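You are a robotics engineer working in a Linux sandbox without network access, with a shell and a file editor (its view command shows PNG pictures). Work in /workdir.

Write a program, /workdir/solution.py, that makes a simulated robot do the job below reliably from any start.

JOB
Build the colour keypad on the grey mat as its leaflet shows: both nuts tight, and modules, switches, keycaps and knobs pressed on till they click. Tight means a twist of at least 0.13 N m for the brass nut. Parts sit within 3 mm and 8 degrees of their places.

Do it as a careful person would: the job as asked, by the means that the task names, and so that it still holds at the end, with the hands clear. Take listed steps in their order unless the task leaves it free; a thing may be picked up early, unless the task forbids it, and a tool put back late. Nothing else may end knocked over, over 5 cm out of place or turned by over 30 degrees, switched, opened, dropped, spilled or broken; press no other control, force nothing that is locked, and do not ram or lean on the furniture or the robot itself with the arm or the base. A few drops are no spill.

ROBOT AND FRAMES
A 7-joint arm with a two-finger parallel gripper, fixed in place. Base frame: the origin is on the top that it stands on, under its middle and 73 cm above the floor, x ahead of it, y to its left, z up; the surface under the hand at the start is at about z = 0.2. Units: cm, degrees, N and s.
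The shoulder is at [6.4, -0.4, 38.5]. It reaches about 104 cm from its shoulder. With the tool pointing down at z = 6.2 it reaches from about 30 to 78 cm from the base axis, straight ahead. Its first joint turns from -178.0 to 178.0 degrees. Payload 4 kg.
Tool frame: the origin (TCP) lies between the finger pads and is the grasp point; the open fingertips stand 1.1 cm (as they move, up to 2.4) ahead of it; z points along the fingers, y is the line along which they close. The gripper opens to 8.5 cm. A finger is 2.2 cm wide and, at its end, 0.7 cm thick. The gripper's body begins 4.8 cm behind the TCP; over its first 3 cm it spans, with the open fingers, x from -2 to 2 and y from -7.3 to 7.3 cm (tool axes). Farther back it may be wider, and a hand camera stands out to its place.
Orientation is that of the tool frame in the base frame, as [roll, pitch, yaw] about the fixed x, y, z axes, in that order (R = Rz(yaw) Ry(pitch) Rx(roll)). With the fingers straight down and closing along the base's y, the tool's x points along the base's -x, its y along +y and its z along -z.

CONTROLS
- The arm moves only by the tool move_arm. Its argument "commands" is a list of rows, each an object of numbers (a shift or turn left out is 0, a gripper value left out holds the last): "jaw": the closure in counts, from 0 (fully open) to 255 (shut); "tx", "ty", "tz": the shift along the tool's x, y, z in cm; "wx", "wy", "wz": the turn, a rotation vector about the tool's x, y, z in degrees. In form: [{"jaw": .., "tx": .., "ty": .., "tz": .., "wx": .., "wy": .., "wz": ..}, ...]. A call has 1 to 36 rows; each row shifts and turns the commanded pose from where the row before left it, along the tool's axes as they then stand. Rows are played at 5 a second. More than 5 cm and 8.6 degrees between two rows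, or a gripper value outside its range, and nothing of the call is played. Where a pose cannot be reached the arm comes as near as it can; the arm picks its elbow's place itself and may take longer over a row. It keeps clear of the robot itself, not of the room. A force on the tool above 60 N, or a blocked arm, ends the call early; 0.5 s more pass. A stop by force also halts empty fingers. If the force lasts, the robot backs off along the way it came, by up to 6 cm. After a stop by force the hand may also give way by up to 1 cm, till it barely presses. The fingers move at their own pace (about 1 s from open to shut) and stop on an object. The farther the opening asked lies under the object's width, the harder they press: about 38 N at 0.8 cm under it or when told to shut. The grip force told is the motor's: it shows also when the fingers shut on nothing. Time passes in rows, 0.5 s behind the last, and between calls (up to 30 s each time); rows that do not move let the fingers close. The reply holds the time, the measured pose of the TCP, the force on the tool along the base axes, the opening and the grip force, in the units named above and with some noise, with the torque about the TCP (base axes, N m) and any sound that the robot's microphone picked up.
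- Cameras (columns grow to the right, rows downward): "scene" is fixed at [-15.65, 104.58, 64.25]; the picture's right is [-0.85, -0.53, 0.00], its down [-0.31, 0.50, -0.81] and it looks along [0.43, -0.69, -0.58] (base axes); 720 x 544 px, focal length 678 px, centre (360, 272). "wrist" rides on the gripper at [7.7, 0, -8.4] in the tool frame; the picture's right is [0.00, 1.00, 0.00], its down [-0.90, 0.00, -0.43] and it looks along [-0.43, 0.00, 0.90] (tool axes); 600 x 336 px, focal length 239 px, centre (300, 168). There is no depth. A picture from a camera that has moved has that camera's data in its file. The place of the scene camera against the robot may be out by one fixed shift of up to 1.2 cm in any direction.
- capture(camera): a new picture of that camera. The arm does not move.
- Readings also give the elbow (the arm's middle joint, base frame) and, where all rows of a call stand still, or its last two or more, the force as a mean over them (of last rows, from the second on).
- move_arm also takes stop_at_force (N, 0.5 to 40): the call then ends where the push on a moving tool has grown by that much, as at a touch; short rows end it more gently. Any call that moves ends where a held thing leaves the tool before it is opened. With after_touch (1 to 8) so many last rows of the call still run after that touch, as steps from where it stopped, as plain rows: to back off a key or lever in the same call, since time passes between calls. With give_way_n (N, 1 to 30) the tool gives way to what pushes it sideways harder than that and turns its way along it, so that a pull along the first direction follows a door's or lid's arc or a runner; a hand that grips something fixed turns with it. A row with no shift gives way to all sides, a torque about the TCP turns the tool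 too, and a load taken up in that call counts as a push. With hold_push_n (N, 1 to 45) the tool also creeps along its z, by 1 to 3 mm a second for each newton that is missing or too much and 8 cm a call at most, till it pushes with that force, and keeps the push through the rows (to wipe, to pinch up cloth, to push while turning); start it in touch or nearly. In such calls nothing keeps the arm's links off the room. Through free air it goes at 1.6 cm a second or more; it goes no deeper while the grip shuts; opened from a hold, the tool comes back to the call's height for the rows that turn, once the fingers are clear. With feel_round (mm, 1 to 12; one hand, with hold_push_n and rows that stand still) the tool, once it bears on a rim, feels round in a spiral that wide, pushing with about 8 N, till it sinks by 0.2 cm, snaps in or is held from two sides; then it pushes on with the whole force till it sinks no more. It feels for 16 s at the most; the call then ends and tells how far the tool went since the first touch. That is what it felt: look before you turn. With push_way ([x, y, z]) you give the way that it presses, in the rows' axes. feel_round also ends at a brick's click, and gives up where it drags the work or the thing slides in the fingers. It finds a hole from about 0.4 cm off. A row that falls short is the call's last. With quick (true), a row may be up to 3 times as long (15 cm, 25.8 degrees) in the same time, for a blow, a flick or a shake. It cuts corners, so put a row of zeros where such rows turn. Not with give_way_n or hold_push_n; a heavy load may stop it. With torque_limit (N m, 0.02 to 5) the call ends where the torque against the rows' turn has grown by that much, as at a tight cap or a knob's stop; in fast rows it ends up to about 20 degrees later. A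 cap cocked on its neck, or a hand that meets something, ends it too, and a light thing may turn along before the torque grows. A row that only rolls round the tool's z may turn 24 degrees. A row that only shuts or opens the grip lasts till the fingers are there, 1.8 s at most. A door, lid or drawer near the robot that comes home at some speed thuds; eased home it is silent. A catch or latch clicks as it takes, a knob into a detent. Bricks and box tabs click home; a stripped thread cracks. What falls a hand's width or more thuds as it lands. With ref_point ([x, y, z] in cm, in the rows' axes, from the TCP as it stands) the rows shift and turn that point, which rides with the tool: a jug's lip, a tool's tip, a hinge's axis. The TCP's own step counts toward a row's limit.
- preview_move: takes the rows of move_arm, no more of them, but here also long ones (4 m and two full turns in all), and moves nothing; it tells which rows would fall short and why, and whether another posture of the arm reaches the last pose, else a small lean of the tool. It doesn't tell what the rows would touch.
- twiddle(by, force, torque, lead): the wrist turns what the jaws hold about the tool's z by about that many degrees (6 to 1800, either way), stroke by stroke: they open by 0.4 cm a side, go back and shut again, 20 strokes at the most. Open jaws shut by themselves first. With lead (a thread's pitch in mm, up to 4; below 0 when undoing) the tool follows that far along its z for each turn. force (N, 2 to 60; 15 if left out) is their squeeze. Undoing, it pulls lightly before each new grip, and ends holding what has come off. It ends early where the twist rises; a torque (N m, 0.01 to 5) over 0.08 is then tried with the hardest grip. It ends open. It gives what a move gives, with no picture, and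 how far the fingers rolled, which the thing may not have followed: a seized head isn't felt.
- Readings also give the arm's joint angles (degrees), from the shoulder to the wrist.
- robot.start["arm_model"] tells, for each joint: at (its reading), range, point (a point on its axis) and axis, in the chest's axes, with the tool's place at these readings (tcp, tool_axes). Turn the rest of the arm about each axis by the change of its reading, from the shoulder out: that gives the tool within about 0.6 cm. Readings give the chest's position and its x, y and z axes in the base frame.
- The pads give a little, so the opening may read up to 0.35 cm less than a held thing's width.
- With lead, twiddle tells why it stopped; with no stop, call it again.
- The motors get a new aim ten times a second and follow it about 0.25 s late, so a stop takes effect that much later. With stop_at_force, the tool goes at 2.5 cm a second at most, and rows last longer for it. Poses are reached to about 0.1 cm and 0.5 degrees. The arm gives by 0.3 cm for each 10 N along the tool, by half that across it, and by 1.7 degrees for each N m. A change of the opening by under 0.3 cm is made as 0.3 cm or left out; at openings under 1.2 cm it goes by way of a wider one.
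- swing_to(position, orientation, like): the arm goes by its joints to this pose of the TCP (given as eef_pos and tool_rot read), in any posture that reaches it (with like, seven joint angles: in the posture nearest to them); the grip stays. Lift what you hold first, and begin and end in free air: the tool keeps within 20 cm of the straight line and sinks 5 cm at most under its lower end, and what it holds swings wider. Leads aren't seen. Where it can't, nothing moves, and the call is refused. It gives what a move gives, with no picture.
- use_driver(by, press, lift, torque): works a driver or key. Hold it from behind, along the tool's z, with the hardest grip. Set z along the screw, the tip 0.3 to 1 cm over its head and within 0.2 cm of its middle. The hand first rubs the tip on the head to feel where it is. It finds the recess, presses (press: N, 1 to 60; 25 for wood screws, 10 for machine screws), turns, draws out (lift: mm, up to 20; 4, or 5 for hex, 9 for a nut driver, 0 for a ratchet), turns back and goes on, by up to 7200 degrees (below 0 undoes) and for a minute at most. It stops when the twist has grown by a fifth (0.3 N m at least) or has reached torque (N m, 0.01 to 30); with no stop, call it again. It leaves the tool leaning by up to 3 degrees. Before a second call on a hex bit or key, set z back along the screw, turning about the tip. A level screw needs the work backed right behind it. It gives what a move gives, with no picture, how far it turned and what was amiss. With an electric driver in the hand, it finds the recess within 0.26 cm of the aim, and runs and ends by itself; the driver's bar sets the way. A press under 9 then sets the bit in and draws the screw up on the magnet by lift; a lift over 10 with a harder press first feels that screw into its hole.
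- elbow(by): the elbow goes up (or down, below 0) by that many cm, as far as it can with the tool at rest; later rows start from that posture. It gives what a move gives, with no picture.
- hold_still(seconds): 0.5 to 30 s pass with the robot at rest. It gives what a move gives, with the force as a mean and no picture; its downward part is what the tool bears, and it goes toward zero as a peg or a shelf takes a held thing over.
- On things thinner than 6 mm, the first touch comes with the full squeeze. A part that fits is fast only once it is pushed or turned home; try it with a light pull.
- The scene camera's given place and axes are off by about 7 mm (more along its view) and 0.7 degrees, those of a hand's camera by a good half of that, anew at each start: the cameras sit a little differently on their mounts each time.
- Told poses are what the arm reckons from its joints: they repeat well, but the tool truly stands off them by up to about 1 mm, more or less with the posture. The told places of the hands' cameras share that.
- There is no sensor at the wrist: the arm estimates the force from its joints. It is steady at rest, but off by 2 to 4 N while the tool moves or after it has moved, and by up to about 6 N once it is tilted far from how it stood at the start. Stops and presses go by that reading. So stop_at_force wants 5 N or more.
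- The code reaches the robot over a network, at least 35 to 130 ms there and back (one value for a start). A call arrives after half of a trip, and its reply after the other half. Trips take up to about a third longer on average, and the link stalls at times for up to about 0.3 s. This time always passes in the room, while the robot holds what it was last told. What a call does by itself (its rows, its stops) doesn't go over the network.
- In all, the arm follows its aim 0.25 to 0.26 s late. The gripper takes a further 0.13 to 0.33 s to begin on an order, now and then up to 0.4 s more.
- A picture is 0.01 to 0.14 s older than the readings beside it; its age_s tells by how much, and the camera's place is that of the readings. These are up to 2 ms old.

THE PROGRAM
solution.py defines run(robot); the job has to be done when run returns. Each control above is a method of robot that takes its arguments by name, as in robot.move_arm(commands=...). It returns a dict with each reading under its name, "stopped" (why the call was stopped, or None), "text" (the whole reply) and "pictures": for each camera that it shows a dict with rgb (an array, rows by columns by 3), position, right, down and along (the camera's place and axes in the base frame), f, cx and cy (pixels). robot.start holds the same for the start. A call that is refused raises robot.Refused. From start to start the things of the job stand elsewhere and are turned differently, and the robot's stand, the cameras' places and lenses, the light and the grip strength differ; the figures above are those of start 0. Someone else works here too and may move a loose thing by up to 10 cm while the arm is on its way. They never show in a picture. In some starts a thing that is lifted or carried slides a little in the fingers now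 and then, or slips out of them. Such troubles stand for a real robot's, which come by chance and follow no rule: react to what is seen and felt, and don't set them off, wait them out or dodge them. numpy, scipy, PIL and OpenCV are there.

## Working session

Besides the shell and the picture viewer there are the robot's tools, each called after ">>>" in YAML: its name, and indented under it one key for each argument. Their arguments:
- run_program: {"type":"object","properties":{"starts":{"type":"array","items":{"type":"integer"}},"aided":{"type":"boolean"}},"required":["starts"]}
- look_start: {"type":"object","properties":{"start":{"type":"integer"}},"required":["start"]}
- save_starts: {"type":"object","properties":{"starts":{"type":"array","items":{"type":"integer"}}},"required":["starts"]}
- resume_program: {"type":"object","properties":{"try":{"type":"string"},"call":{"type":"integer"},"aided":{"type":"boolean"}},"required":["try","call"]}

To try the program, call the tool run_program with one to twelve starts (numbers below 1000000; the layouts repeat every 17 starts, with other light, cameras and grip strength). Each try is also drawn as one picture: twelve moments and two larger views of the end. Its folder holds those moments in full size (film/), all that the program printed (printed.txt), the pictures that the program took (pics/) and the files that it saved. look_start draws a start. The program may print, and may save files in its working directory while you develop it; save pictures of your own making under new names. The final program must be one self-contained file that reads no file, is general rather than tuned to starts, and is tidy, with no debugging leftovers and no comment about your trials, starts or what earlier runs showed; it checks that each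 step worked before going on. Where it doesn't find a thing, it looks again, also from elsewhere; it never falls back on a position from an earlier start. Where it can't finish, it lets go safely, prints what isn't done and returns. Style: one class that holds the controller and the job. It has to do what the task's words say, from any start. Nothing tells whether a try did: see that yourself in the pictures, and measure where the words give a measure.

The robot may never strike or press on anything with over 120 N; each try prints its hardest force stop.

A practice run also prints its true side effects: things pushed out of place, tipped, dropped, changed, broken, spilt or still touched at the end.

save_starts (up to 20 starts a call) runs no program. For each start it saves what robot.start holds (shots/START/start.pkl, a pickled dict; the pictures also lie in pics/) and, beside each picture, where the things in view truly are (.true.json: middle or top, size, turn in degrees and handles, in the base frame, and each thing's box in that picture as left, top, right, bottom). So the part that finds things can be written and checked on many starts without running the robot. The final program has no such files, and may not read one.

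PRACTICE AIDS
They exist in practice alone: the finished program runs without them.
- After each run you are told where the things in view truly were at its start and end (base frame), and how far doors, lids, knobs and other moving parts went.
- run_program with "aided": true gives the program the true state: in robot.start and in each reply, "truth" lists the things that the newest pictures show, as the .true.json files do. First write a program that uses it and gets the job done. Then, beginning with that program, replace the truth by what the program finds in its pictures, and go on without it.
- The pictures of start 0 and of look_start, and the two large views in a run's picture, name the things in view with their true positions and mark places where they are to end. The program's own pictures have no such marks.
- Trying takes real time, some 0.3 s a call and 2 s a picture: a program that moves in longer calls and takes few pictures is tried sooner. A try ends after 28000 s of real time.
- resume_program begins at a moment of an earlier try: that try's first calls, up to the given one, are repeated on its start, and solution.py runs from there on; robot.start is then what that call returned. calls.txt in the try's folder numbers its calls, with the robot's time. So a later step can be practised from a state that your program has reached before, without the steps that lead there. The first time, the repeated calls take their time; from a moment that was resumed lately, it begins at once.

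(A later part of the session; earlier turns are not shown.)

```bash
cd /workdir && cat src/c_vision.py src/d_parts.py
```

```text
# ------------------------------------------------------------------------------------------ vision


def told_camera(picture):
    pose = shift(*picture["position"])
    axes = np.column_stack([picture["right"], picture["down"], picture["along"]])
    pose[:3, :3] = Rotation.from_matrix(axes).as_matrix()
    return pose


def neutral_colour(rgb):
    """The colour of the dull surfaces that fill most of a picture."""
    pixels = cv2.blur(rgb.astype(np.float32), (5, 5))[::4, ::4].reshape(-1, 3)
    brightness = pixels.mean(1)
    return np.median(pixels[brightness > 0.6 * np.median(brightness)], axis=0)


def make_view(picture, camera, neutral):
    """A picture as (log brightness, red over green, yellow over blue), with the neutral colour at zero."""
    rgb = cv2.GaussianBlur(picture["rgb"].astype(np.float32), (0, 0), 0.6) / np.float32(neutral)
    red, green, blue = rgb.transpose(2, 0, 1)
    level = rgb.mean(2)
    image = np.dstack([np.log((level + 0.3) / 1.3), (red - green) / (level + 0.25),
                       ((red + green) / 2 - blue) / (level + 0.25)]).astype(np.float32)
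    return SimpleNamespace(picture=picture, image=image, slope=np.dstack(np.gradient(image, axis=(1, 0))),
                           camera=camera, focal=picture["f"], centre=np.array([picture["cx"], picture["cy"]]),
                           size=np.array(image.shape[1::-1]), blockers=[])


def project(view, points):
    local = (np.asarray(points) - view.camera[:3, 3]) @ view.camera[:3, :3]
    return view.centre + view.focal * local[..., :2] / np.maximum(local[..., 2:], 1e-3)


def unproject(view, pixel, z):
    ray = view.camera[:3, :3] @ np.append((np.asarray(pixel) - view.centre) / view.focal, 1.0)
    return view.camera[:3, 3] + ray * (z - view.camera[2, 3]) / min(ray[2], -1e-3)


def middle_of_view(view):
    """The point of the table in the middle of what the fingers leave free of a view."""
    return unproject(view, view.centre - (0, 40), 0)


def sample(image, pixels):
    """Values at (rows, columns, 2) sub-pixel places."""
    places = np.clip(pixels - 0.5, -9, 9999).astype(np.float32)
    return cv2.remap(image, places, None, cv2.INTER_LINEAR, borderMode=cv2.BORDER_REPLICATE)


def hidden(points, eye, solids):
    """Which points have one of the solids between them and the eye, all in the same frame."""
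    result = np.zeros(len(points), bool)
    for body in solids:
        if not body.flat:
            height = points @ body.planes[:, :3].T + body.planes[:, 3] + 0.02
            slope = (eye - points) @ body.planes[:, :3].T
            crossing = -height / np.where(np.abs(slope) < 1e-9, 1e-9, slope)
            enter = np.where(slope < 0, crossing, 0).max(1)
            result |= np.maximum(enter, 0) < np.where(slope >= 0, crossing, 1).min(1).clip(max=1)
    return result


def in_sight(view, points):
    """Which points lie in the picture and clear of the hand and what it holds."""
    pixels = project(view, points)
    seen = np.all((pixels > 3) & (pixels < view.size - 3), axis=1)
    for pose, solids in view.blockers:
        back = inverse(pose)
        seen[seen] = ~hidden(carry(back, points[seen]), carry(back, view.camera[:3, 3]), solids)
    return seen


def visible_edges(view, shape, pose):
    """The edge points of a model that a view should show: outlines, and creases under lit faces."""
    eye = carry(inverse(pose), view.camera[:3, 3])
    ray = eye - shape.point
    first, second = np.sum(shape.first * ray, 1) > 0, np.sum(shape.second * ray, 1) > 0
    lighter = (shape.first - shape.second) @ pose[2, :3]
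    crease = first & second & shape.shaded & (np.abs(lighter) > 0.3)
    face = np.where(first[:, None], shape.first, shape.second)
    steep = (face @ pose[2, :3] < 0.3) & (np.sum(face * unit(ray), 1) > 0.2)
    contrast = np.where(steep[:, None], shape.side_contrast, shape.contrast)
    on_its_like = shape.shaded & hidden(shape.point, shape.point - ray, shape.alike)
    chosen = np.flatnonzero((first != second) & ~on_its_like | crease)
    chosen = chosen[~hidden(shape.point[chosen], eye, shape.solids)]
    chosen = chosen[in_sight(view, carry(pose, shape.point[chosen]))]
    crease, point = crease[chosen, None], shape.point[chosen]
    outward = np.where(crease, (shape.second - shape.first)[chosen] * np.sign(lighter[chosen, None]),
                       point - shape.inside[chosen])
    across = np.cross(ray[chosen], shape.tangent[chosen])
    across = (across * np.sign(np.sum(across * outward, 1, keepdims=True))) @ pose[:3, :3].T
    in_picture = across @ view.camera[:3, :2]
    point = carry(pose, point)
    depth = (point - view.camera[:3, 3]) @ view.camera[:3, 2:3]
    scale = view.focal / depth / np.maximum(norm(in_picture, axis=1, keepdims=True), 1e-9)
    return SimpleNamespace(point=point, pixel=project(view, point), normal=unit(in_picture), gain=across * scale,
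                           contrast=np.where(crease, [1.0, 0.0, 0.0], contrast[chosen]), paint=shape.paint[chosen],
                           course=shape.tangent[chosen, :2] ** 2,
                           weight=shape.weight[chosen] * np.where(crease[:, 0], 0.5, 1.0))


def measure_edges(view, edges, reach):
    """For each edge point: how many pixels outward the nearest fitting step lies, and how clear it is."""
    steps = np.arange(-reach - 1.5, reach + 1.6, 0.5)
    profile = sample(view.image, edges.pixel[:, None] + edges.normal[:, None] * steps[:, None])
    profile = np.einsum("nsc,nc->ns", profile, edges.contrast)
    drop, steps = profile[:, :-2] - profile[:, 2:], steps[1:-1]
    before, middle, after = drop[:, :-2], drop[:, 1:-1], drop[:, 2:]
    merit = np.sqrt(middle.clip(0)) * ((middle >= before) & (middle > after))
    merit *= np.exp(-0.5 * (steps[1:-1] / (0.8 * reach)) ** 2)
    best = np.arange(len(drop)), merit.argmax(1)
    bend = np.minimum(before[best] - 2 * middle[best] + after[best], -1e-6)
    offset = steps[1:-1][best[1]] + np.clip(0.25 * (before[best] - after[best]) / bend, -0.5, 0.5)
    strength = middle[best].clip(0) * (merit[best] > 0)
    return offset, strength ** 2 / (strength ** 2 + 0.03 ** 2)


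def best_shift(view, edges, reach):
    """The whole-pixel shift that lays a model's edges best on the picture's, and how well they lie then."""
    steps = np.arange(-reach, reach + 1)
    columns = np.clip(edges.pixel[:, :1].astype(int) + steps, 0, view.size[0] - 1)
    rows = np.clip(edges.pixel[:, 1:].astype(int) + steps, 0, view.size[1] - 1)
    wanted = -(edges.normal[:, :, None] * edges.contrast[:, None]).reshape(-1, 6, 1).astype(np.float32)
    drop = (view.slope[rows[:, :, None], columns[:, None]].reshape(len(rows), -1, 6) @ wanted)[..., 0]
    scores = edges.weight @ (drop / (np.abs(drop) + 0.04)) / edges.weight.sum()
    row, column = divmod(scores.argmax(), len(steps))
    return np.array([steps[column], steps[row]]), scores.max()


def looks_of(view, shape, pose):
    """The visible edges of each look that a model has."""
    looks = [visible_edges(view, look, pose) for look in (shape, shape.glinting) if look]
    return [edges for edges in looks if len(edges.point) >= 6]


def likeness(view, shape, pose):
    """How well a view agrees with a model at a pose, from -1 to 1; the paint that agrees least counts extra."""
    best = 0.0
    for edges in looks_of(view, shape, pose):
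        sides = sample(view.image, edges.pixel[:, None] + edges.normal[:, None] * [[-1], [1]])
        drop = np.sum((sides[:, 0] - sides[:, 1]) * edges.contrast, axis=1)
        agreement, weight = drop / (np.abs(drop) + 0.08), edges.weight / edges.weight.sum()
        paints = [weight * (edges.paint == paint) for paint in set(edges.paint) - {"shadow"}]
        least = min((share @ agreement / share.sum() for share in paints if share.sum() > 0.06), default=0.0)
        best = max(best, 0.6 * weight @ agreement + 0.4 * least)
    return best


def edge_equations(view, shape, pose, reach):
    """Offsets of a model's edges in a view, with robust weights and the share that is borne out."""
    looks = looks_of(view, shape, pose)
    if not looks:
        return None
    edges = looks[0] if len(looks) == 1 else max(looks, key=lambda look: best_shift(view, look, 1)[1])
    edges.offset, clarity = measure_edges(view, edges, reach)
    edges.clear = edges.weight * clarity
    edges.trust = edges.clear / (1 + (edges.offset / (0.35 * reach)) ** 2)
    edges.borne = edges.clear * np.exp(-0.5 * (edges.offset / 0.8) ** 2)
    return edges


def borne_out(view, shape, pose):
    """The share of a model's edges that a view shows sharply in their places, allowing for bright things' bloom."""
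    edges = edge_equations(view, shape, pose, 3)
    if not edges:
        return 0.0
    offsets = edges.offset - np.linspace(-1, 1, 9)[:, None]
    return (np.exp(-0.5 * (offsets / 0.7) ** 2) @ edges.clear).max() / edges.weight.sum()


def motion_rows(edges, pivot):
    """The pixels by which each edge point moves per cm and per degree about a pivot."""
    return np.c_[edges.gain, np.radians(np.cross(edges.point - pivot, edges.gain))]


def nudged(pose, step):
    """A pose moved by a shift and a turn about its own origin, both along the base axes."""
    return shift(*(pose[:3, 3] + step[:3])) @ turn(*step[3:]) @ shift(*-pose[:3, 3]) @ pose


LYING = (9, 9, 1e-3, 1e-3, 1e-3, 90)
TOPPLED = (9, 9, 0.05, 1e-3, 6, 90)
ASKEW = (9, 9, 0.1, 6, 6, 90)
FREE = (9, 9, 0.3, 20, 20, 90)
IN_HAND = (0.5, 0.1, 0.2, 1, 3, 1)
FALLEN = (9, 9, 3, 20, 20, 90)


def refine(views, shape, pose, doubt=LYING, reaches=(4, 3, 2, 2, 1.5, 1.5), axes=np.eye(3)):
    """Fits a model's pose to the views. doubt is how far the shifts and turns along axes may be out.

    The support is the share of its edges that is borne out, along its length or its width, whichever is less.
    """
    basis = np.kron(np.eye(2), axes) * doubt
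    total, found = np.zeros(6), []
    for reach in reaches:
        found = [edges for view in views if (edges := edge_equations(view, shape, pose, reach))]
        if not found:
            return SimpleNamespace(pose=pose, support=0.0)
        rows = np.vstack([motion_rows(edges, pose[:3, 3]) for edges in found]) @ basis
        weighted = rows.T * np.concatenate([edges.trust for edges in found])
        step = np.linalg.solve(weighted @ rows + np.eye(6),
                               weighted @ np.concatenate([edges.offset for edges in found]) - total)
        pose, total = nudged(pose, basis @ step), total + step
    support = sum(edges.borne @ edges.course for edges in found) / sum(
        edges.weight @ edges.course + 0.5 for edges in found)
    return SimpleNamespace(pose=pose, support=support.min())


def refine_long(views, shape, pose, along=0.8, across=0.0):
    """Fits a long thing that may be out by so much along and across its length."""
    level = turn(z=yaw_of(pose))
    fits = [refine(views, shape, shift(*carry(level, (x, y, 0))) @ pose) for x, y in product(
        *(np.arange(-slack, slack + 0.01, 0.4) for slack in (along, across)))]
    return refine(views, shape, max(fits, key=lambda fit: fit.support).pose)


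def scan(views, shape, z, middle, within, scale, yaws, dull_inside=False):
    """Searches the table round a point for a large flat thing; gives its likeliest pose and the score."""
    count = fft.next_fast_len(int(2 * (within + shape.high[0] + 3) * scale))
    line = (np.arange(count) - count // 2) / scale
    grid = np.dstack([*np.meshgrid(line + middle[0], line + middle[1]), np.full((count, count), z + shape.point[0, 2])])
    kinds, kind_of = np.unique(shape.contrast, axis=0, return_inverse=True)
    slopes, colour, cover = np.zeros((len(kinds), count, count), complex), np.zeros((count, count)), 0
    for view in views:
        seen = cv2.erode(in_sight(view, grid.reshape(-1, 3)).reshape(count, count).astype(np.uint8), np.ones((5, 5)))
        pixels_per_cell = view.focal / norm(view.camera[:3, 3] - [*middle, z]) / scale
        image = sample(cv2.GaussianBlur(view.image, (0, 0), max(0.5, 0.6 * pixels_per_cell)), project(view, grid))
        down, right = np.gradient(np.moveaxis(image @ kinds.T, 2, 0), axis=(1, 2))
        slopes += seen * (right + 1j * down) / (np.hypot(right, down) + 0.03)
        colour += seen * np.minimum(norm(image[..., 1:], axis=2) / 0.3, 1)
        cover = cover + seen
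    spectra, colour = fft.fft2(slopes / np.maximum(cover, 1)), colour / np.maximum(cover, 1)
    colour_spectrum = fft.fft2(colour)
    barred = (norm(grid[..., :2], axis=2) < shape.high[1] + 12) | (np.hypot(*np.meshgrid(line, line)) > within)
    level = np.abs(shape.tangent[:, 2]) < 0.1
    weight = shape.weight * level / np.sum(shape.weight * level)
    normal = shape.tangent[:, 1] - 1j * shape.tangent[:, 0]
    best = (-np.inf, None)
    for yaw in yaws:
        cells = np.round(carry(turn(z=yaw), shape.point)[:, :2] * scale).astype(int)
        stamp = np.zeros(spectra.shape, complex)
        np.add.at(stamp, (kind_of, cells[:, 1], cells[:, 0]), -normal * weight * np.exp(1j * np.radians(yaw)))
        product = np.sum(spectra * np.conj(fft.fft2(stamp)), axis=0)
        if dull_inside:
            area = cv2.fillConvexPoly(np.zeros((count, count)), cv2.convexHull(cells + count // 2), 1.0)
            product -= colour_spectrum * np.conj(fft.fft2(fft.ifftshift(area))) / area.sum()
        scores = fft.ifft2(product).real - 9 * barred
        row, column = np.unravel_index(scores.argmax(), scores.shape)
        if scores[row, column] > best[0]:
            best = (scores[row, column], frame(*grid[row, column, :2], z, yaw))
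    return SimpleNamespace(score=best[0], pose=best[1])


def plate_in_view(view, plate):
    """The plate's pose in the camera's own frame, however far the camera's told place is out."""
    fits = [refine([view], MODELS["plate"], plate @ shift(*offset), (9, 9, 2, 3, 3, 9), (8, 6, 4, 3, 2, 1.5))
            for offset in product((0, -0.6, 0.6, -1.2, 1.2), (-0.5, 0.5), (-0.5, 0.5))]
    return inverse(view.camera) @ max(fits, key=lambda fit: fit.support).pose


def calibrate(views, mount, plate, height_doubt, guides=None):
    """Fits the wrist camera's place on the tool, and the plate's pose, to views of the plate.

    guides are the plate's poses in each camera's frame; they lead the first steps.
    """
    doubt = np.array([1, 1, 1, 0.6, 0.6, 0.6, 9, 9, height_doubt, 1e-3, 1e-3, 3])
    total = np.zeros(12)
    for count, reach in enumerate((4, 4, 4, 3, 2, 2, 1.5, 1.5)):
        normal, demand, supports = np.eye(12), -total, []
        for index, view in enumerate(views):
            view.camera = view.tool @ mount
            edges = edge_equations(view, MODELS["plate"], plate, reach)
            supports.append(edges.borne.sum() / edges.weight.sum() if edges else 0.0)
            if edges:
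                if guides and count < 2:
                    led = project(view, carry(view.camera @ guides[index] @ inverse(plate), edges.point))
                    edges.offset, edges.trust = np.sum((led - edges.pixel) * edges.normal, 1), edges.weight / 10
                of_camera = -motion_rows(edges, view.camera[:3, 3]) @ np.kron(np.eye(2), view.tool[:3, :3])
                rows = np.c_[of_camera, motion_rows(edges, plate[:3, 3])] * doubt
                normal += (rows.T * edges.trust) @ rows
                demand = demand + (rows.T * edges.trust) @ edges.offset
        step = np.linalg.solve(normal, demand)
        total += step
        mount, plate = nudged(mount, (step * doubt)[:6]), nudged(plate, (step * doubt)[6:])
    return SimpleNamespace(mount=mount, plate=plate, support=min(supports))


def blobs(view, middle, within):
    """Places round a point where something small stands out from its surroundings, with its colour."""
    line = np.arange(-within - 3, within + 3, 1 / 6)
    grid = np.dstack([*np.meshgrid(line + middle[0], line + middle[1]), np.full((len(line),) * 2, 0.9)])
    image = sample(cv2.GaussianBlur(view.image, (0, 0), 0.6), project(view, grid))
    floor = grid[::2, ::2] + (grid[::2, ::2] - view.camera[:3, 3]) * 0.7 / (view.camera[2, 3] - 0.9)
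    free = in_sight(view, floor.reshape(-1, 3)).reshape(floor.shape[:2]).astype(np.float32)
    free = cv2.erode(cv2.resize(free, image.shape[:2], interpolation=cv2.INTER_NEAREST), np.ones((3, 3)))
    around = cv2.blur(image * free[..., None], (41, 41)) / (cv2.blur(free, (41, 41))[..., None] + 1e-3)
    image = np.where(free[..., None] > 0, image, around)
    background = cv2.medianBlur(np.clip(image * 80 + 128, 0, 255).astype(np.uint8), 31) / 80 - 1.6
    excess = norm(image - background, axis=2) * free
    salience = cv2.GaussianBlur(excess / (excess + 0.25), (0, 0), 3.5)
    peaks = (salience == cv2.dilate(salience, np.ones((11, 11)))) & (salience > 0.25)
    peaks &= norm(grid[..., :2] - middle[:2], axis=2) < within
    weight = excess[..., None] ** 2
    colour = cv2.blur(image * weight, (7, 7)) / (cv2.blur(weight, (7, 7))[..., None] + 1e-9)
    return [SimpleNamespace(point=point, colour=tint) for point, tint in zip(grid[peaks], colour[peaks])]


def hue_at(views, point):
    """The hue that some views show round a point."""
    points = point + 0.5 * np.array(list(product((-1, 0, 1), repeat=3)))
    return np.median([np.median(sample(view.image, project(view, points)[None])[0, :, 1:], axis=0)
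                      for view in views], axis=0)


def locate(view, kind, poses, reach):
    """The best fit of a small part near the given poses, which may be out by reach."""
    shape, trials = MODELS[kind], []
    for pose in poses:
        centre = carry(pose, (shape.low + shape.high) / 2)
        for edges in looks_of(view, shape, pose):
            pixels, score = best_shift(view, edges, int(reach * view.focal / norm(centre - view.camera[:3, 3])) + 1)
            trials.append((score, shift(*(unproject(view, project(view, centre) + pixels, centre[2]) - centre)) @ pose))
    if not trials:
        return None
    pose = refine([view], shape, max(trials, key=lambda trial: trial[0])[1], reaches=(2.5, 2, 1.5)).pose
    if in_sight(view, carry(pose, shape.point)).mean() < 0.8:
        return None
    return Thing(kind, pose, likeness(view, shape, pose))


def fit_from_all_sides(views, kind, poses, reach=2.0, askew=False):
    """The best fit of a small part to views from several sides, starting from poses that rest on one surface.

    With askew, the score allows for a slight tilt any way, as on an edge.
    """
    shape, fits = MODELS[kind], []
    for pose in [fit.pose for view in views if (fit := locate(view, kind, poses, reach))]:
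        if 1 < tilt_of(pose) < 179:
            floor = carry(pose, shape.corners)[:, 2].min()
            pose = refine(views, shape, pose, TOPPLED, axes=turn(z=yaw_of(pose))[:3, :3]).pose
            pose = shift(z=floor - carry(pose, shape.corners)[:, 2].min()) @ pose
        pose = refine(views, shape, pose).pose
        tilts = [pose, refine(views, shape, pose, ASKEW).pose] if askew else [pose]
        score = max(np.mean([borne_out(view, shape, tilted) for view in views]) for tilted in tilts)
        fits.append(Thing(kind, pose, score))
    return max(fits, key=lambda fit: fit.score, default=Thing(kind, poses[0]))


def fit_fallen(views, kind, pose):
    """The best fit of a large part that may lie higher than a level pose, and may lean."""
    starts = [pose @ shift(0, across, height) @ turn(x=roll) for across, height, roll in product(
        (0, -0.8, 0.8), (0, 1.2, 2.4), (0, -20, 20, -45, 45))]
    fits = [refine(views, MODELS[kind], start, FALLEN, (8, 6, 4, 3, 2)) for start in starts]
    pose = max(fits, key=lambda fit: fit.support).pose
    return max((refine(views, MODELS[kind], pose @ shift(along), FALLEN) for along in np.arange(-1.2, 1.3, 0.4)),
               key=lambda fit: fit.support)
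```

```bash
cd /workdir && cat src/e_reach.py src/f_trouble.py src/g_controller.py
```

```text
# ------------------------------------------------------------------------------------ arm and room

SHOULDER = np.array([6.0, 0.0, 38.5])
UPPER_ARM, FOREARM, HAND_LENGTH = 42.1, 31.4, 30.95
STRETCH = (27.0, 72.0)
STAND = [block("dark", 24, 35, 6, 10.5, 0, 3.5), block("dark", 21, 14, 0, 45, 0.5),
         block("dark", 14, 14, 10, 90, -5.5, 17)]
ROBOT_SOLIDS = [block("dark", 24, 35, 6, 10.5, 0, 3.5), drum("dark", 12, 0, 6), drum("dark", 9, 10, 45)]
LEAFLET = shift(0, 17.8, -MAT_TOP) @ turn(x=60)
LEAFLET_BULK = [block("dark", 42.6, 33, -30, 0.2, 0, 15.5)]
OTHER_LEAFLET = [block("dark", 50, 36, -30, 0.8, -59, 16)]
MAT_HALF = np.array([27.5, 16.0])
OTHER_KIT = [block("dark", 13.2, 22, 0, 5.5, -38.4, -3), block("dark", 51, 30, 0, 15, -64.5, 1)]
WALL = 35.5
SURROUNDINGS = [block("dark", 300, 20, 0, 200, 0, WALL + 10), block("dark", 50, 32, 0, 35, 87, 24)]
SURVEY = (-18, -3.5, 11), (-22, 0, 22)
SEARCHES = [((-22, -6, 14), (-26, -9, 9, 26)), ((-28, -14, 2, 20), (-32, -16, 0, 16, 32)),
            ((-25, -17, -9, 0, 9, 17), (-28, -14, 0, 14, 28))]
HOVER = 6.3
PROVEN = 5.0
LEANS = (-40, 60)
TIGHT, NUT_PITCH, THREAD = 0.17, 0.7, 2100
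JAW_OPENINGS = ((0.0, 0.48, 1.12, 1.84, 2.52, 3.52, 5.24, 6.84, 8.52), (255, 240, 220, 200, 180, 150, 100, 50, 0))


@dataclass
class Grasp:
    """A way to take a thing. spin turns the thing's frame to the pair of sides that the fingers meet."""

    tool: np.ndarray
    opening: float
    lean: float
    spin: float
    cost: float
    rough: bool = False
    room: float = 0.0


def upright(position, heading):
    """The tool pose with the fingers straight down and the camera's side toward the heading."""
    return frame(*position, heading) @ turn(x=180)


def heading_of(tool):
    return np.degrees(np.arctan2(tool[0, 1], -tool[1, 1]))


def wrist_of(tool):
    """The middle of the wrist, from the shoulder."""
    return tool[:3, 3] - HAND_LENGTH * tool[:3, 2] - SHOULDER


def bearing_of(tool):
    wrist = wrist_of(tool)
    return np.degrees(np.arctan2(wrist[1], wrist[0]))


def outward_at(point):
    """The heading away from the robot."""
    return np.degrees(np.arctan2(point[1], point[0] - SHOULDER[0]))


def in_reach(tool):
    wrist = wrist_of(tool)
    return STRETCH[0] <= norm(wrist) <= STRETCH[1] and norm(wrist[:2]) > 22


def natural_joints(tool, roll):
    """Roughly the joint angles for a tool pose with the elbow straight up and the forearm unturned."""
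    wrist = wrist_of(tool)
    elbow = np.arccos(np.clip((wrist @ wrist - UPPER_ARM ** 2 - FOREARM ** 2) / (2 * UPPER_ARM * FOREARM), -1, 1))
    shoulder = np.arctan2(norm(wrist[:2]), wrist[2]) - np.arctan2(
        FOREARM * np.sin(elbow), UPPER_ARM + FOREARM * np.cos(elbow))
    hand = np.pi - np.arctan2(tool[:2, 2] @ unit(wrist[:2]), -tool[2, 2])
    return np.degrees([0, shoulder, 0, elbow, 0, hand - shoulder - elbow, 0]) + [bearing_of(tool), 0, 0, 0, 0, 0, roll]


def lean_of(tool):
    return 180 - tilt_of(tool)


def leaned(tool, pivot, axis, angle):
    return shift(*pivot) @ turn(*(axis * angle)) @ shift(*-np.asarray(pivot)) @ tool


def backed(tool, distance):
    return tool @ shift(z=-distance)


def nearest_on(way, pose):
    """The pose nearest to a given one on the straight pieces between some poses."""
    def offset(other):
        step = inverse(pose) @ other
        return np.r_[step[:3, 3], rotation_vector(step) / 10]

    offsets = np.array([offset(other) for other in way])
    steps = np.diff(offsets, axis=0)
    shares = np.clip(-np.sum(offsets[:-1] * steps, 1) / np.maximum(np.sum(steps ** 2, 1), 1e-12), 0, 1)
    index = norm(offsets[:-1] + shares[:, None] * steps, axis=1).argmin()
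    step = inverse(way[index]) @ way[index + 1]
    return way[index] @ shift(*(step[:3, 3] * shares[index])) @ turn(*(rotation_vector(step) * shares[index]))


def squared(grip):
    """A part's pose in the tool frame once the fingers have centred it and turned its faces flat against them."""
    across = np.sign(grip[1, 1]) * np.array([0.0, 1.0, 0.0])
    swing = np.cross(grip[:3, 1], across)
    middle = carry(grip, (0, 0, 0.7))
    swing = np.degrees(np.arcsin(min(norm(swing), 1))) * unit(swing)
    return shift(middle[0], 0, middle[2]) @ turn(*swing) @ shift(*-middle) @ grip


def seated(pose, seat):
    error = inverse(seat) @ pose
    return norm(error[:3, 3]) < 0.45 and norm(rotation_vector(error)) < 2.5


def righting_cost(tip, lean):
    """How awkward it is to take a toppled part at some lean of the hand, and then to tip it up by one side."""
    afters = [lean + tip] if abs(tip) < 135 else [lean - 90, lean + 90]
    return min(1.5 * abs(after - np.clip(after, *LEANS)) + (lean ** 2 + after ** 2) / 200 for after in afters)


def finger_depth(tool, opening):
    """The height of the fingertips' lowest corner."""
    return carry(tool, oblong(2.2, opening + 1.4, fingertip(opening)))[:, 2].min()


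def strung(outlines, count):
    """Points strung evenly along the sides of some outlines."""
    return np.vstack([outline + share * (np.roll(outline, 1, 0) - outline)
                      for outline in outlines for share in np.arange(count) / count])


@cache
def hand_points(opening):
    """Points on the outside of the fingers, the gripper, the camera and the wrist, in the tool frame."""
    tip, half = fingertip(opening), opening / 2
    fingers = [oblong(2.2, thick, tip - back, 0, side * (half + thick / 2))
               for side in (-1, 1) for back, thick in ((0, 0.7), (0.8, 0.75), (2.2, 1.3))]
    body = [oblong(3.2, 2.2, tip - 4.0, 0, side * (half + 1.1)) for side in (-1, 1)]
    body += [oblong(4, 2 * max(half + 3.1, 5.5), z) for z in (-4.0, -7.8)]
    body += [oblong(4, 4.5, z, 8.2) for z in (-7.5, -12)] + [oblong(4, 4.5, -13, -8)]
    body += [disc(4.8, z)[::2] for z in (-9, -15, -22, -30)]
    return np.vstack([strung(fingers, 5), strung(body, 2)])


def bulk_points(thing):
    """Points on the outside of a thing, in its own frame."""
    return np.vstack([strung(body.levels, 5 if norm(body.high - body.low) < 8 else 30) for body in thing.bulk])


def distances(points, pose, solids):
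    """The signed distance of each point from the nearest of the boxes round some solids."""
    low, high = np.array([body.low for body in solids]), np.array([body.high for body in solids])
    outside = np.abs(carry(inverse(pose), points)[:, None] - (low + high) / 2) - (high - low) / 2
    return (norm(outside.clip(0), axis=2) + outside.max(2).clip(max=0)).min(1)


class Trouble(Exception):
    """Something went wrong that another try may put right."""


class Stuck(Trouble):
    """The arm cannot get to a pose."""


class Missing(Trouble):
    """A thing is nowhere to be found."""


class KeypadBuilder:
    """Drives the arm and builds the keypad."""

    def __init__(self, robot):
        self.robot = robot
        self.state = robot.start
        self.aim = self.tool()
        self.opening = self.state["grip_width"]
        self.mount = inverse(self.aim) @ told_camera(robot.start["pictures"]["wrist"])
        self.neutral = neutral_colour(robot.start["pictures"]["wrist"]["rgb"])
        self.mat = None
        self.leaflet = None
        self.things = []
        self.letdowns = []
        self.bumps = []
        self.held = None
        self.fallen = None
        self.clicked = False
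        self.nut = None
        self.turned = 0.0
        self.keypad = None
        self.done = []

    # ---- moving

    def tool(self):
        pose = shift(*self.state["eef_pos"])
        pose[:3, :3] = Rotation.from_euler("xyz", self.state["tool_rot"], degrees=True).as_matrix()
        return pose

    @property
    def roll(self):
        """How far the wrist stands rolled from its middle."""
        joints, tool = self.state["joint angles"], self.tool()
        return joints[4] + joints[6] + wrap(heading_of(tool) - bearing_of(tool) - joints[4] - joints[6])

    def call(self, control, **arguments):
        try:
            self.state = getattr(self.robot, control)(**arguments)
        except self.robot.Refused as refusal:
            raise Stuck(f"{control} was refused: {refusal}") from refusal
        self.clicked |= "snap" in str(self.state.get("heard"))
        if "leant on something" in self.state["text"]:
            self.bumps.append(wrist_of(self.tool()))

    def rows_along(self, path):
        rows = []
        for start, end in zip([self.aim, *path], path):
            step = inverse(start) @ end
            rows.append(dict(zip(("tx", "ty", "tz", "wx", "wy", "wz"),
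                                 np.r_[step[:3, 3], rotation_vector(step)].tolist())))
        return rows

    def play(self, path, opening=None, **options):
        """Moves through a list of poses; tells whether it came to the end without a stop."""
        for first in range(0, len(path), 36):
            piece = path[first:first + 36]
            rows = self.rows_along(piece)
            if opening is not None:
                self.opening = opening
                rows[0]["jaw"] = float(np.interp(opening, *JAW_OPENINGS))
            self.call("move_arm", commands=rows, **options)
            stopped = self.state["stopped"] or any("out of reach" in name for name in self.state)
            if "hold_push_n" in options or norm(self.tool()[:3, 3] - piece[-1][:3, 3]) > 1.0 and not stopped:
                self.aim = self.tool()
            elif stopped:
                on_line = "row's line" in self.state["text"]
                self.aim = nearest_on([self.aim, *piece], self.tool()) if on_line else self.tool()
            else:
                self.aim = piece[-1]
            self.check_hold()
            if stopped:
                return False
        return True

    def check_hold(self):
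        if self.held and (self.state["grip_width"] < self.opening + 0.6
                          or "left the tool" in (self.state["stopped"] or "")):
            self.fallen, self.held = self.held, None
            self.fallen.pose = self.tool() @ self.fallen.grip
            raise Trouble(f"the {self.fallen.kind} slipped out of the fingers")

    def swing(self, goal, like):
        """Goes by the joints to a pose, in the posture nearest to some joint angles; tells whether it could."""
        try:
            self.call("swing_to", position=goal[:3, 3].tolist(), like=[float(angle) for angle in like],
                      orientation=Rotation.from_matrix(goal[:3, :3]).as_euler("xyz", degrees=True).tolist())
        except Stuck:
            return False
        self.aim = self.tool() if self.state["stopped"] else goal
        self.check_hold()
        return not self.state["stopped"]

    def settle(self, goal):
        """Goes by the joints to a pose close by, which ends any doubt about where the arm is commanded to be."""
        if not self.swing(goal, self.state["joint angles"]):
            self.aim = self.tool()

    def align(self, goal, within=0.035, lever=1.0):
        """Makes the last short way to a pose in free air, as exactly as the arm can; lever weighs the turn."""
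        for _ in range(2):
            self.settle(goal)
            error = inverse(goal) @ self.tool()
            if norm(error[:2, 3]) + lever * abs(error[1, 0]) < within:
                break

    def rise_to(self, height):
        return self.aim[2, 3] >= height or self.glide(shift(z=height - self.aim[2, 3]) @ self.aim)

    def untwist(self):
        """Turns the elbow and the forearm back where they have drifted round."""
        joints = self.state["joint angles"]
        if max(abs(joints[2]), abs(joints[4])) > 48 and lean_of(self.aim) < 20 and self.rise_to(HOVER + 7):
            self.swing(self.aim, natural_joints(self.aim, np.clip(self.roll, -170, 170)))

    def regroup(self):
        """Brings the arm from wherever it has stuck to an easy posture over the mat."""
        home = upright(carry(self.mat, (0, -3, 24)), 0)
        home = upright(home[:3, 3], bearing_of(home))
        for _ in range(4):
            if self.rise_to(HOVER + 14):
                self.swing(home, natural_joints(home, 0))
                return
            self.play(self.line(self.aim, upright(home[:3, 3], heading_of(self.aim)))[:2])

    def can_follow(self, path):
        """Whether the arm says that it can go along a path."""
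        path = [path[index] for index in np.linspace(0, len(path) - 1, min(len(path), 36)).astype(int)]
        try:
            return "every row is in reach" in self.robot.preview_move(commands=self.rows_along(path))["text"]
        except self.robot.Refused:
            return False

    def roll_at(self, goal):
        """How far the wrist would stand rolled from its middle at a pose."""
        roll = wrap(heading_of(goal) - bearing_of(goal))
        other = roll - np.sign(roll) * 360
        return other if abs(other) < 190 and abs(other - self.roll) < abs(roll - self.roll) else roll

    def line(self, start, goal, stride=4.5, sweep=None):
        """Poses on the straight way between two poses; sweep is the turn about the vertical."""
        first, last = heading_of(start), heading_of(goal)
        sweep = wrap(last - first) if sweep is None else sweep
        lean = rotation_vector(inverse(turn(z=-first) @ start) @ turn(z=-last) @ goal)
        way = goal[:3, 3] - start[:3, 3]
        count = int(max(1, np.ceil(norm(way) / stride), np.ceil((abs(sweep) + norm(lean)) / 8)))
        return [nudged(start, np.r_[way * share, 0, 0, sweep * share]) @ turn(*(lean * share))
                for share in np.arange(1, count + 1) / count]

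    def glide(self, goal, opening=None, stride=4.5, rest=0, **options):
        return self.play(self.line(self.aim, goal, stride) + [goal] * rest, opening, **options)

    def route(self, goal, height):
        """Up to a height of the TCP, across within reach and clear of the wall, and down to the goal."""
        def raised(pose):
            return shift(z=max(0.0, height - pose[2, 3])) @ pose
        sweep = self.roll_at(goal) - self.roll + wrap(bearing_of(goal) - bearing_of(self.aim))
        sweep += wrap(heading_of(goal) - heading_of(self.aim) - sweep)
        across = self.line(raised(self.aim), raised(goal), 4.0, sweep)
        for index, pose in enumerate(across[:-1]):
            too_far = carry(inverse(self.mat), wrist_of(pose) + SHOULDER)[1] - (WALL - 5)
            pose = shift(*(-max(too_far, 0) * self.mat[:3, 1])) @ pose
            wrist = wrist_of(pose)
            radius = np.sqrt(max(np.clip(norm(wrist), *STRETCH) ** 2 - wrist[2] ** 2, 22 ** 2))
            across[index] = shift(*(unit(wrist[:2]) * radius - wrist[:2])) @ pose
        path = [self.aim]
        for pose in [raised(self.aim), *across, goal]:
            if not np.allclose(pose, path[-1], atol=1e-4):
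                path += self.line(path[-1], pose, 4.9)
        return path[1:]

    def clear_route(self, goal, opening):
        """The lowest route to a pose that clears everything."""
        lowest = HOVER + fingertip(opening) * min(-goal[2, 2], -self.aim[2, 2])
        routes = []
        for height in (lowest, lowest + 4, lowest + 9, lowest + 16):
            path = self.route(goal, height)
            room = min((self.room(pose, self.opening) for pose in path if pose[2, 3] > lowest - 0.01), default=9)
            routes.append((room, path))
            if room > 1.0:
                break
        return max(routes, key=lambda entry: entry[0])[1]

    def can_reach(self, tool):
        """Whether a pose can be come at and left along the fingers; only a far lean puts that in doubt."""
        if lean_of(tool) < 22:
            return True
        self.untwist()
        return self.can_follow(self.clear_route(backed(tool, 6), self.opening) + [backed(tool, 3), tool])

    def safe_stretch(self, path):
        """How many poses of a path can be played before a straight wrist might flip over."""
        rolls = np.unwrap([heading_of(pose) - bearing_of(pose) for pose in [self.aim, *path]], period=360)
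        straight = [abs(natural_joints(pose, 0)[5]) < 28 for pose in path]
        rolled = np.cumsum(np.abs(np.diff(rolls)) * straight)
        return len(path) if not path or rolled[-1] < 80 else max(1, np.searchsorted(rolled, 65))

    def travel(self, goal, opening=None, rest=2):
        """Goes to a pose through free air."""
        stops, bumps = 0, len(self.bumps)
        for _ in range(10):
            self.untwist()
            path = self.clear_route(goal, self.state["grip_width"] if opening is None else opening)
            count = self.safe_stretch(path)
            if not self.play(path[:count] + [goal] * (rest if count == len(path) else 0), opening):
                self.trace("STUCK")
                self.regroup()
                stops += 1
            elif count == len(path):
                return
            if stops > 1 or len(self.bumps) > bumps:
                break
        raise Stuck("the arm could not get where it had to")

    def fixtures(self):
        """The robot's stand, the leaflet, the wall, and the kits next door with their leaflets."""
        return [(np.eye(4), STAND), (self.leaflet, LEAFLET_BULK), (self.mat, OTHER_KIT + SURROUNDINGS),
                (self.mat @ LEAFLET, OTHER_LEAFLET)]

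    def clearances(self, points, ignore=()):
        """How far each of some points is from the room and the things in it."""
        if self.mat is None:
            return np.full(len(points), np.inf)
        low, high = points.min(0) - 5, points.max(0) + 5
        near = [thing for thing in self.things if thing not in ignore and (
            thing.kind not in SMALL or np.all((low < thing.pose[:3, 3]) & (thing.pose[:3, 3] < high)))]
        return np.min([distances(points, pose, solids) for pose, solids in
                       self.fixtures() + [(thing.pose, thing.bulk) for thing in near]], axis=0)

    def room(self, tool, opening, ignore=()):
        """The clearance of the hand and what it holds; there is none where the arm has once met something."""
        if any(norm(wrist_of(tool) - bump) < 9 for bump in self.bumps):
            return -5.0
        points = hand_points(round(opening, 1))
        if self.held:
            points = np.vstack([points, carry(self.held.grip, bulk_points(self.held))])
        return self.clearances(carry(tool, points), ignore).min()

    def floor_at(self, point):
        return MAT_TOP if np.all(np.abs(carry(inverse(self.mat), point)[:2]) < MAT_HALF) else 0.0

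    # ---- looking

    def look(self):
        picture, tool = self.robot.capture(camera="wrist")["pictures"]["wrist"], self.tool()
        view = make_view(picture, tool @ self.mount, self.neutral)
        view.tool = tool
        view.blockers = [(tool, finger_solids(self.state["grip_width"]))]
        if self.held:
            view.blockers.append((tool @ self.held.grip, self.held.bulk))
        return view

    def behind(self, view, things):
        """The view with what some things hide left out."""
        return SimpleNamespace(**{**vars(view), "blockers": view.blockers + [
            (thing.pose, thing.bulk) for thing in things]})

    def viewpoint(self, target, distance, heading, pitch, squint):
        """A pose from which the camera looks down on a point, leaning only as far as it has to.

        pitch turns the tool about its y, and squint is the angle from the tool's z to the line of sight.
        """
        axes = upright((0, 0, 0), heading) @ turn(y=pitch)
        axis = np.cross(UP, unit(np.append(target[:2] - SHOULDER[:2], 0)))
        for farther, angle in product((0, 3, 7), sorted(range(-44, 45, 4), key=abs)):
            sight = self.mount[:3, 3] + carry(turn(y=-squint), (0, 0, distance + farther))
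            pose = leaned(shift(*(target - carry(axes, sight))) @ axes, target, axis, angle)
            low = carry(pose, hand_points(round(self.opening, 1)))[:, 2].min()
            if 30 < norm(wrist_of(pose)) < 71 and low > HOVER - 1 and self.room(pose, self.opening) > 1.5:
                return pose
        return None

    def look_at(self, target, distance, headings, pitch=12.0, squint=12.0):
        for heading in headings:
            pose = self.viewpoint(np.asarray(target, float), distance, heading, pitch, squint)
            if pose is not None:
                try:
                    self.travel(pose)
                except Stuck:
                    continue
                return self.look()
        return None
```

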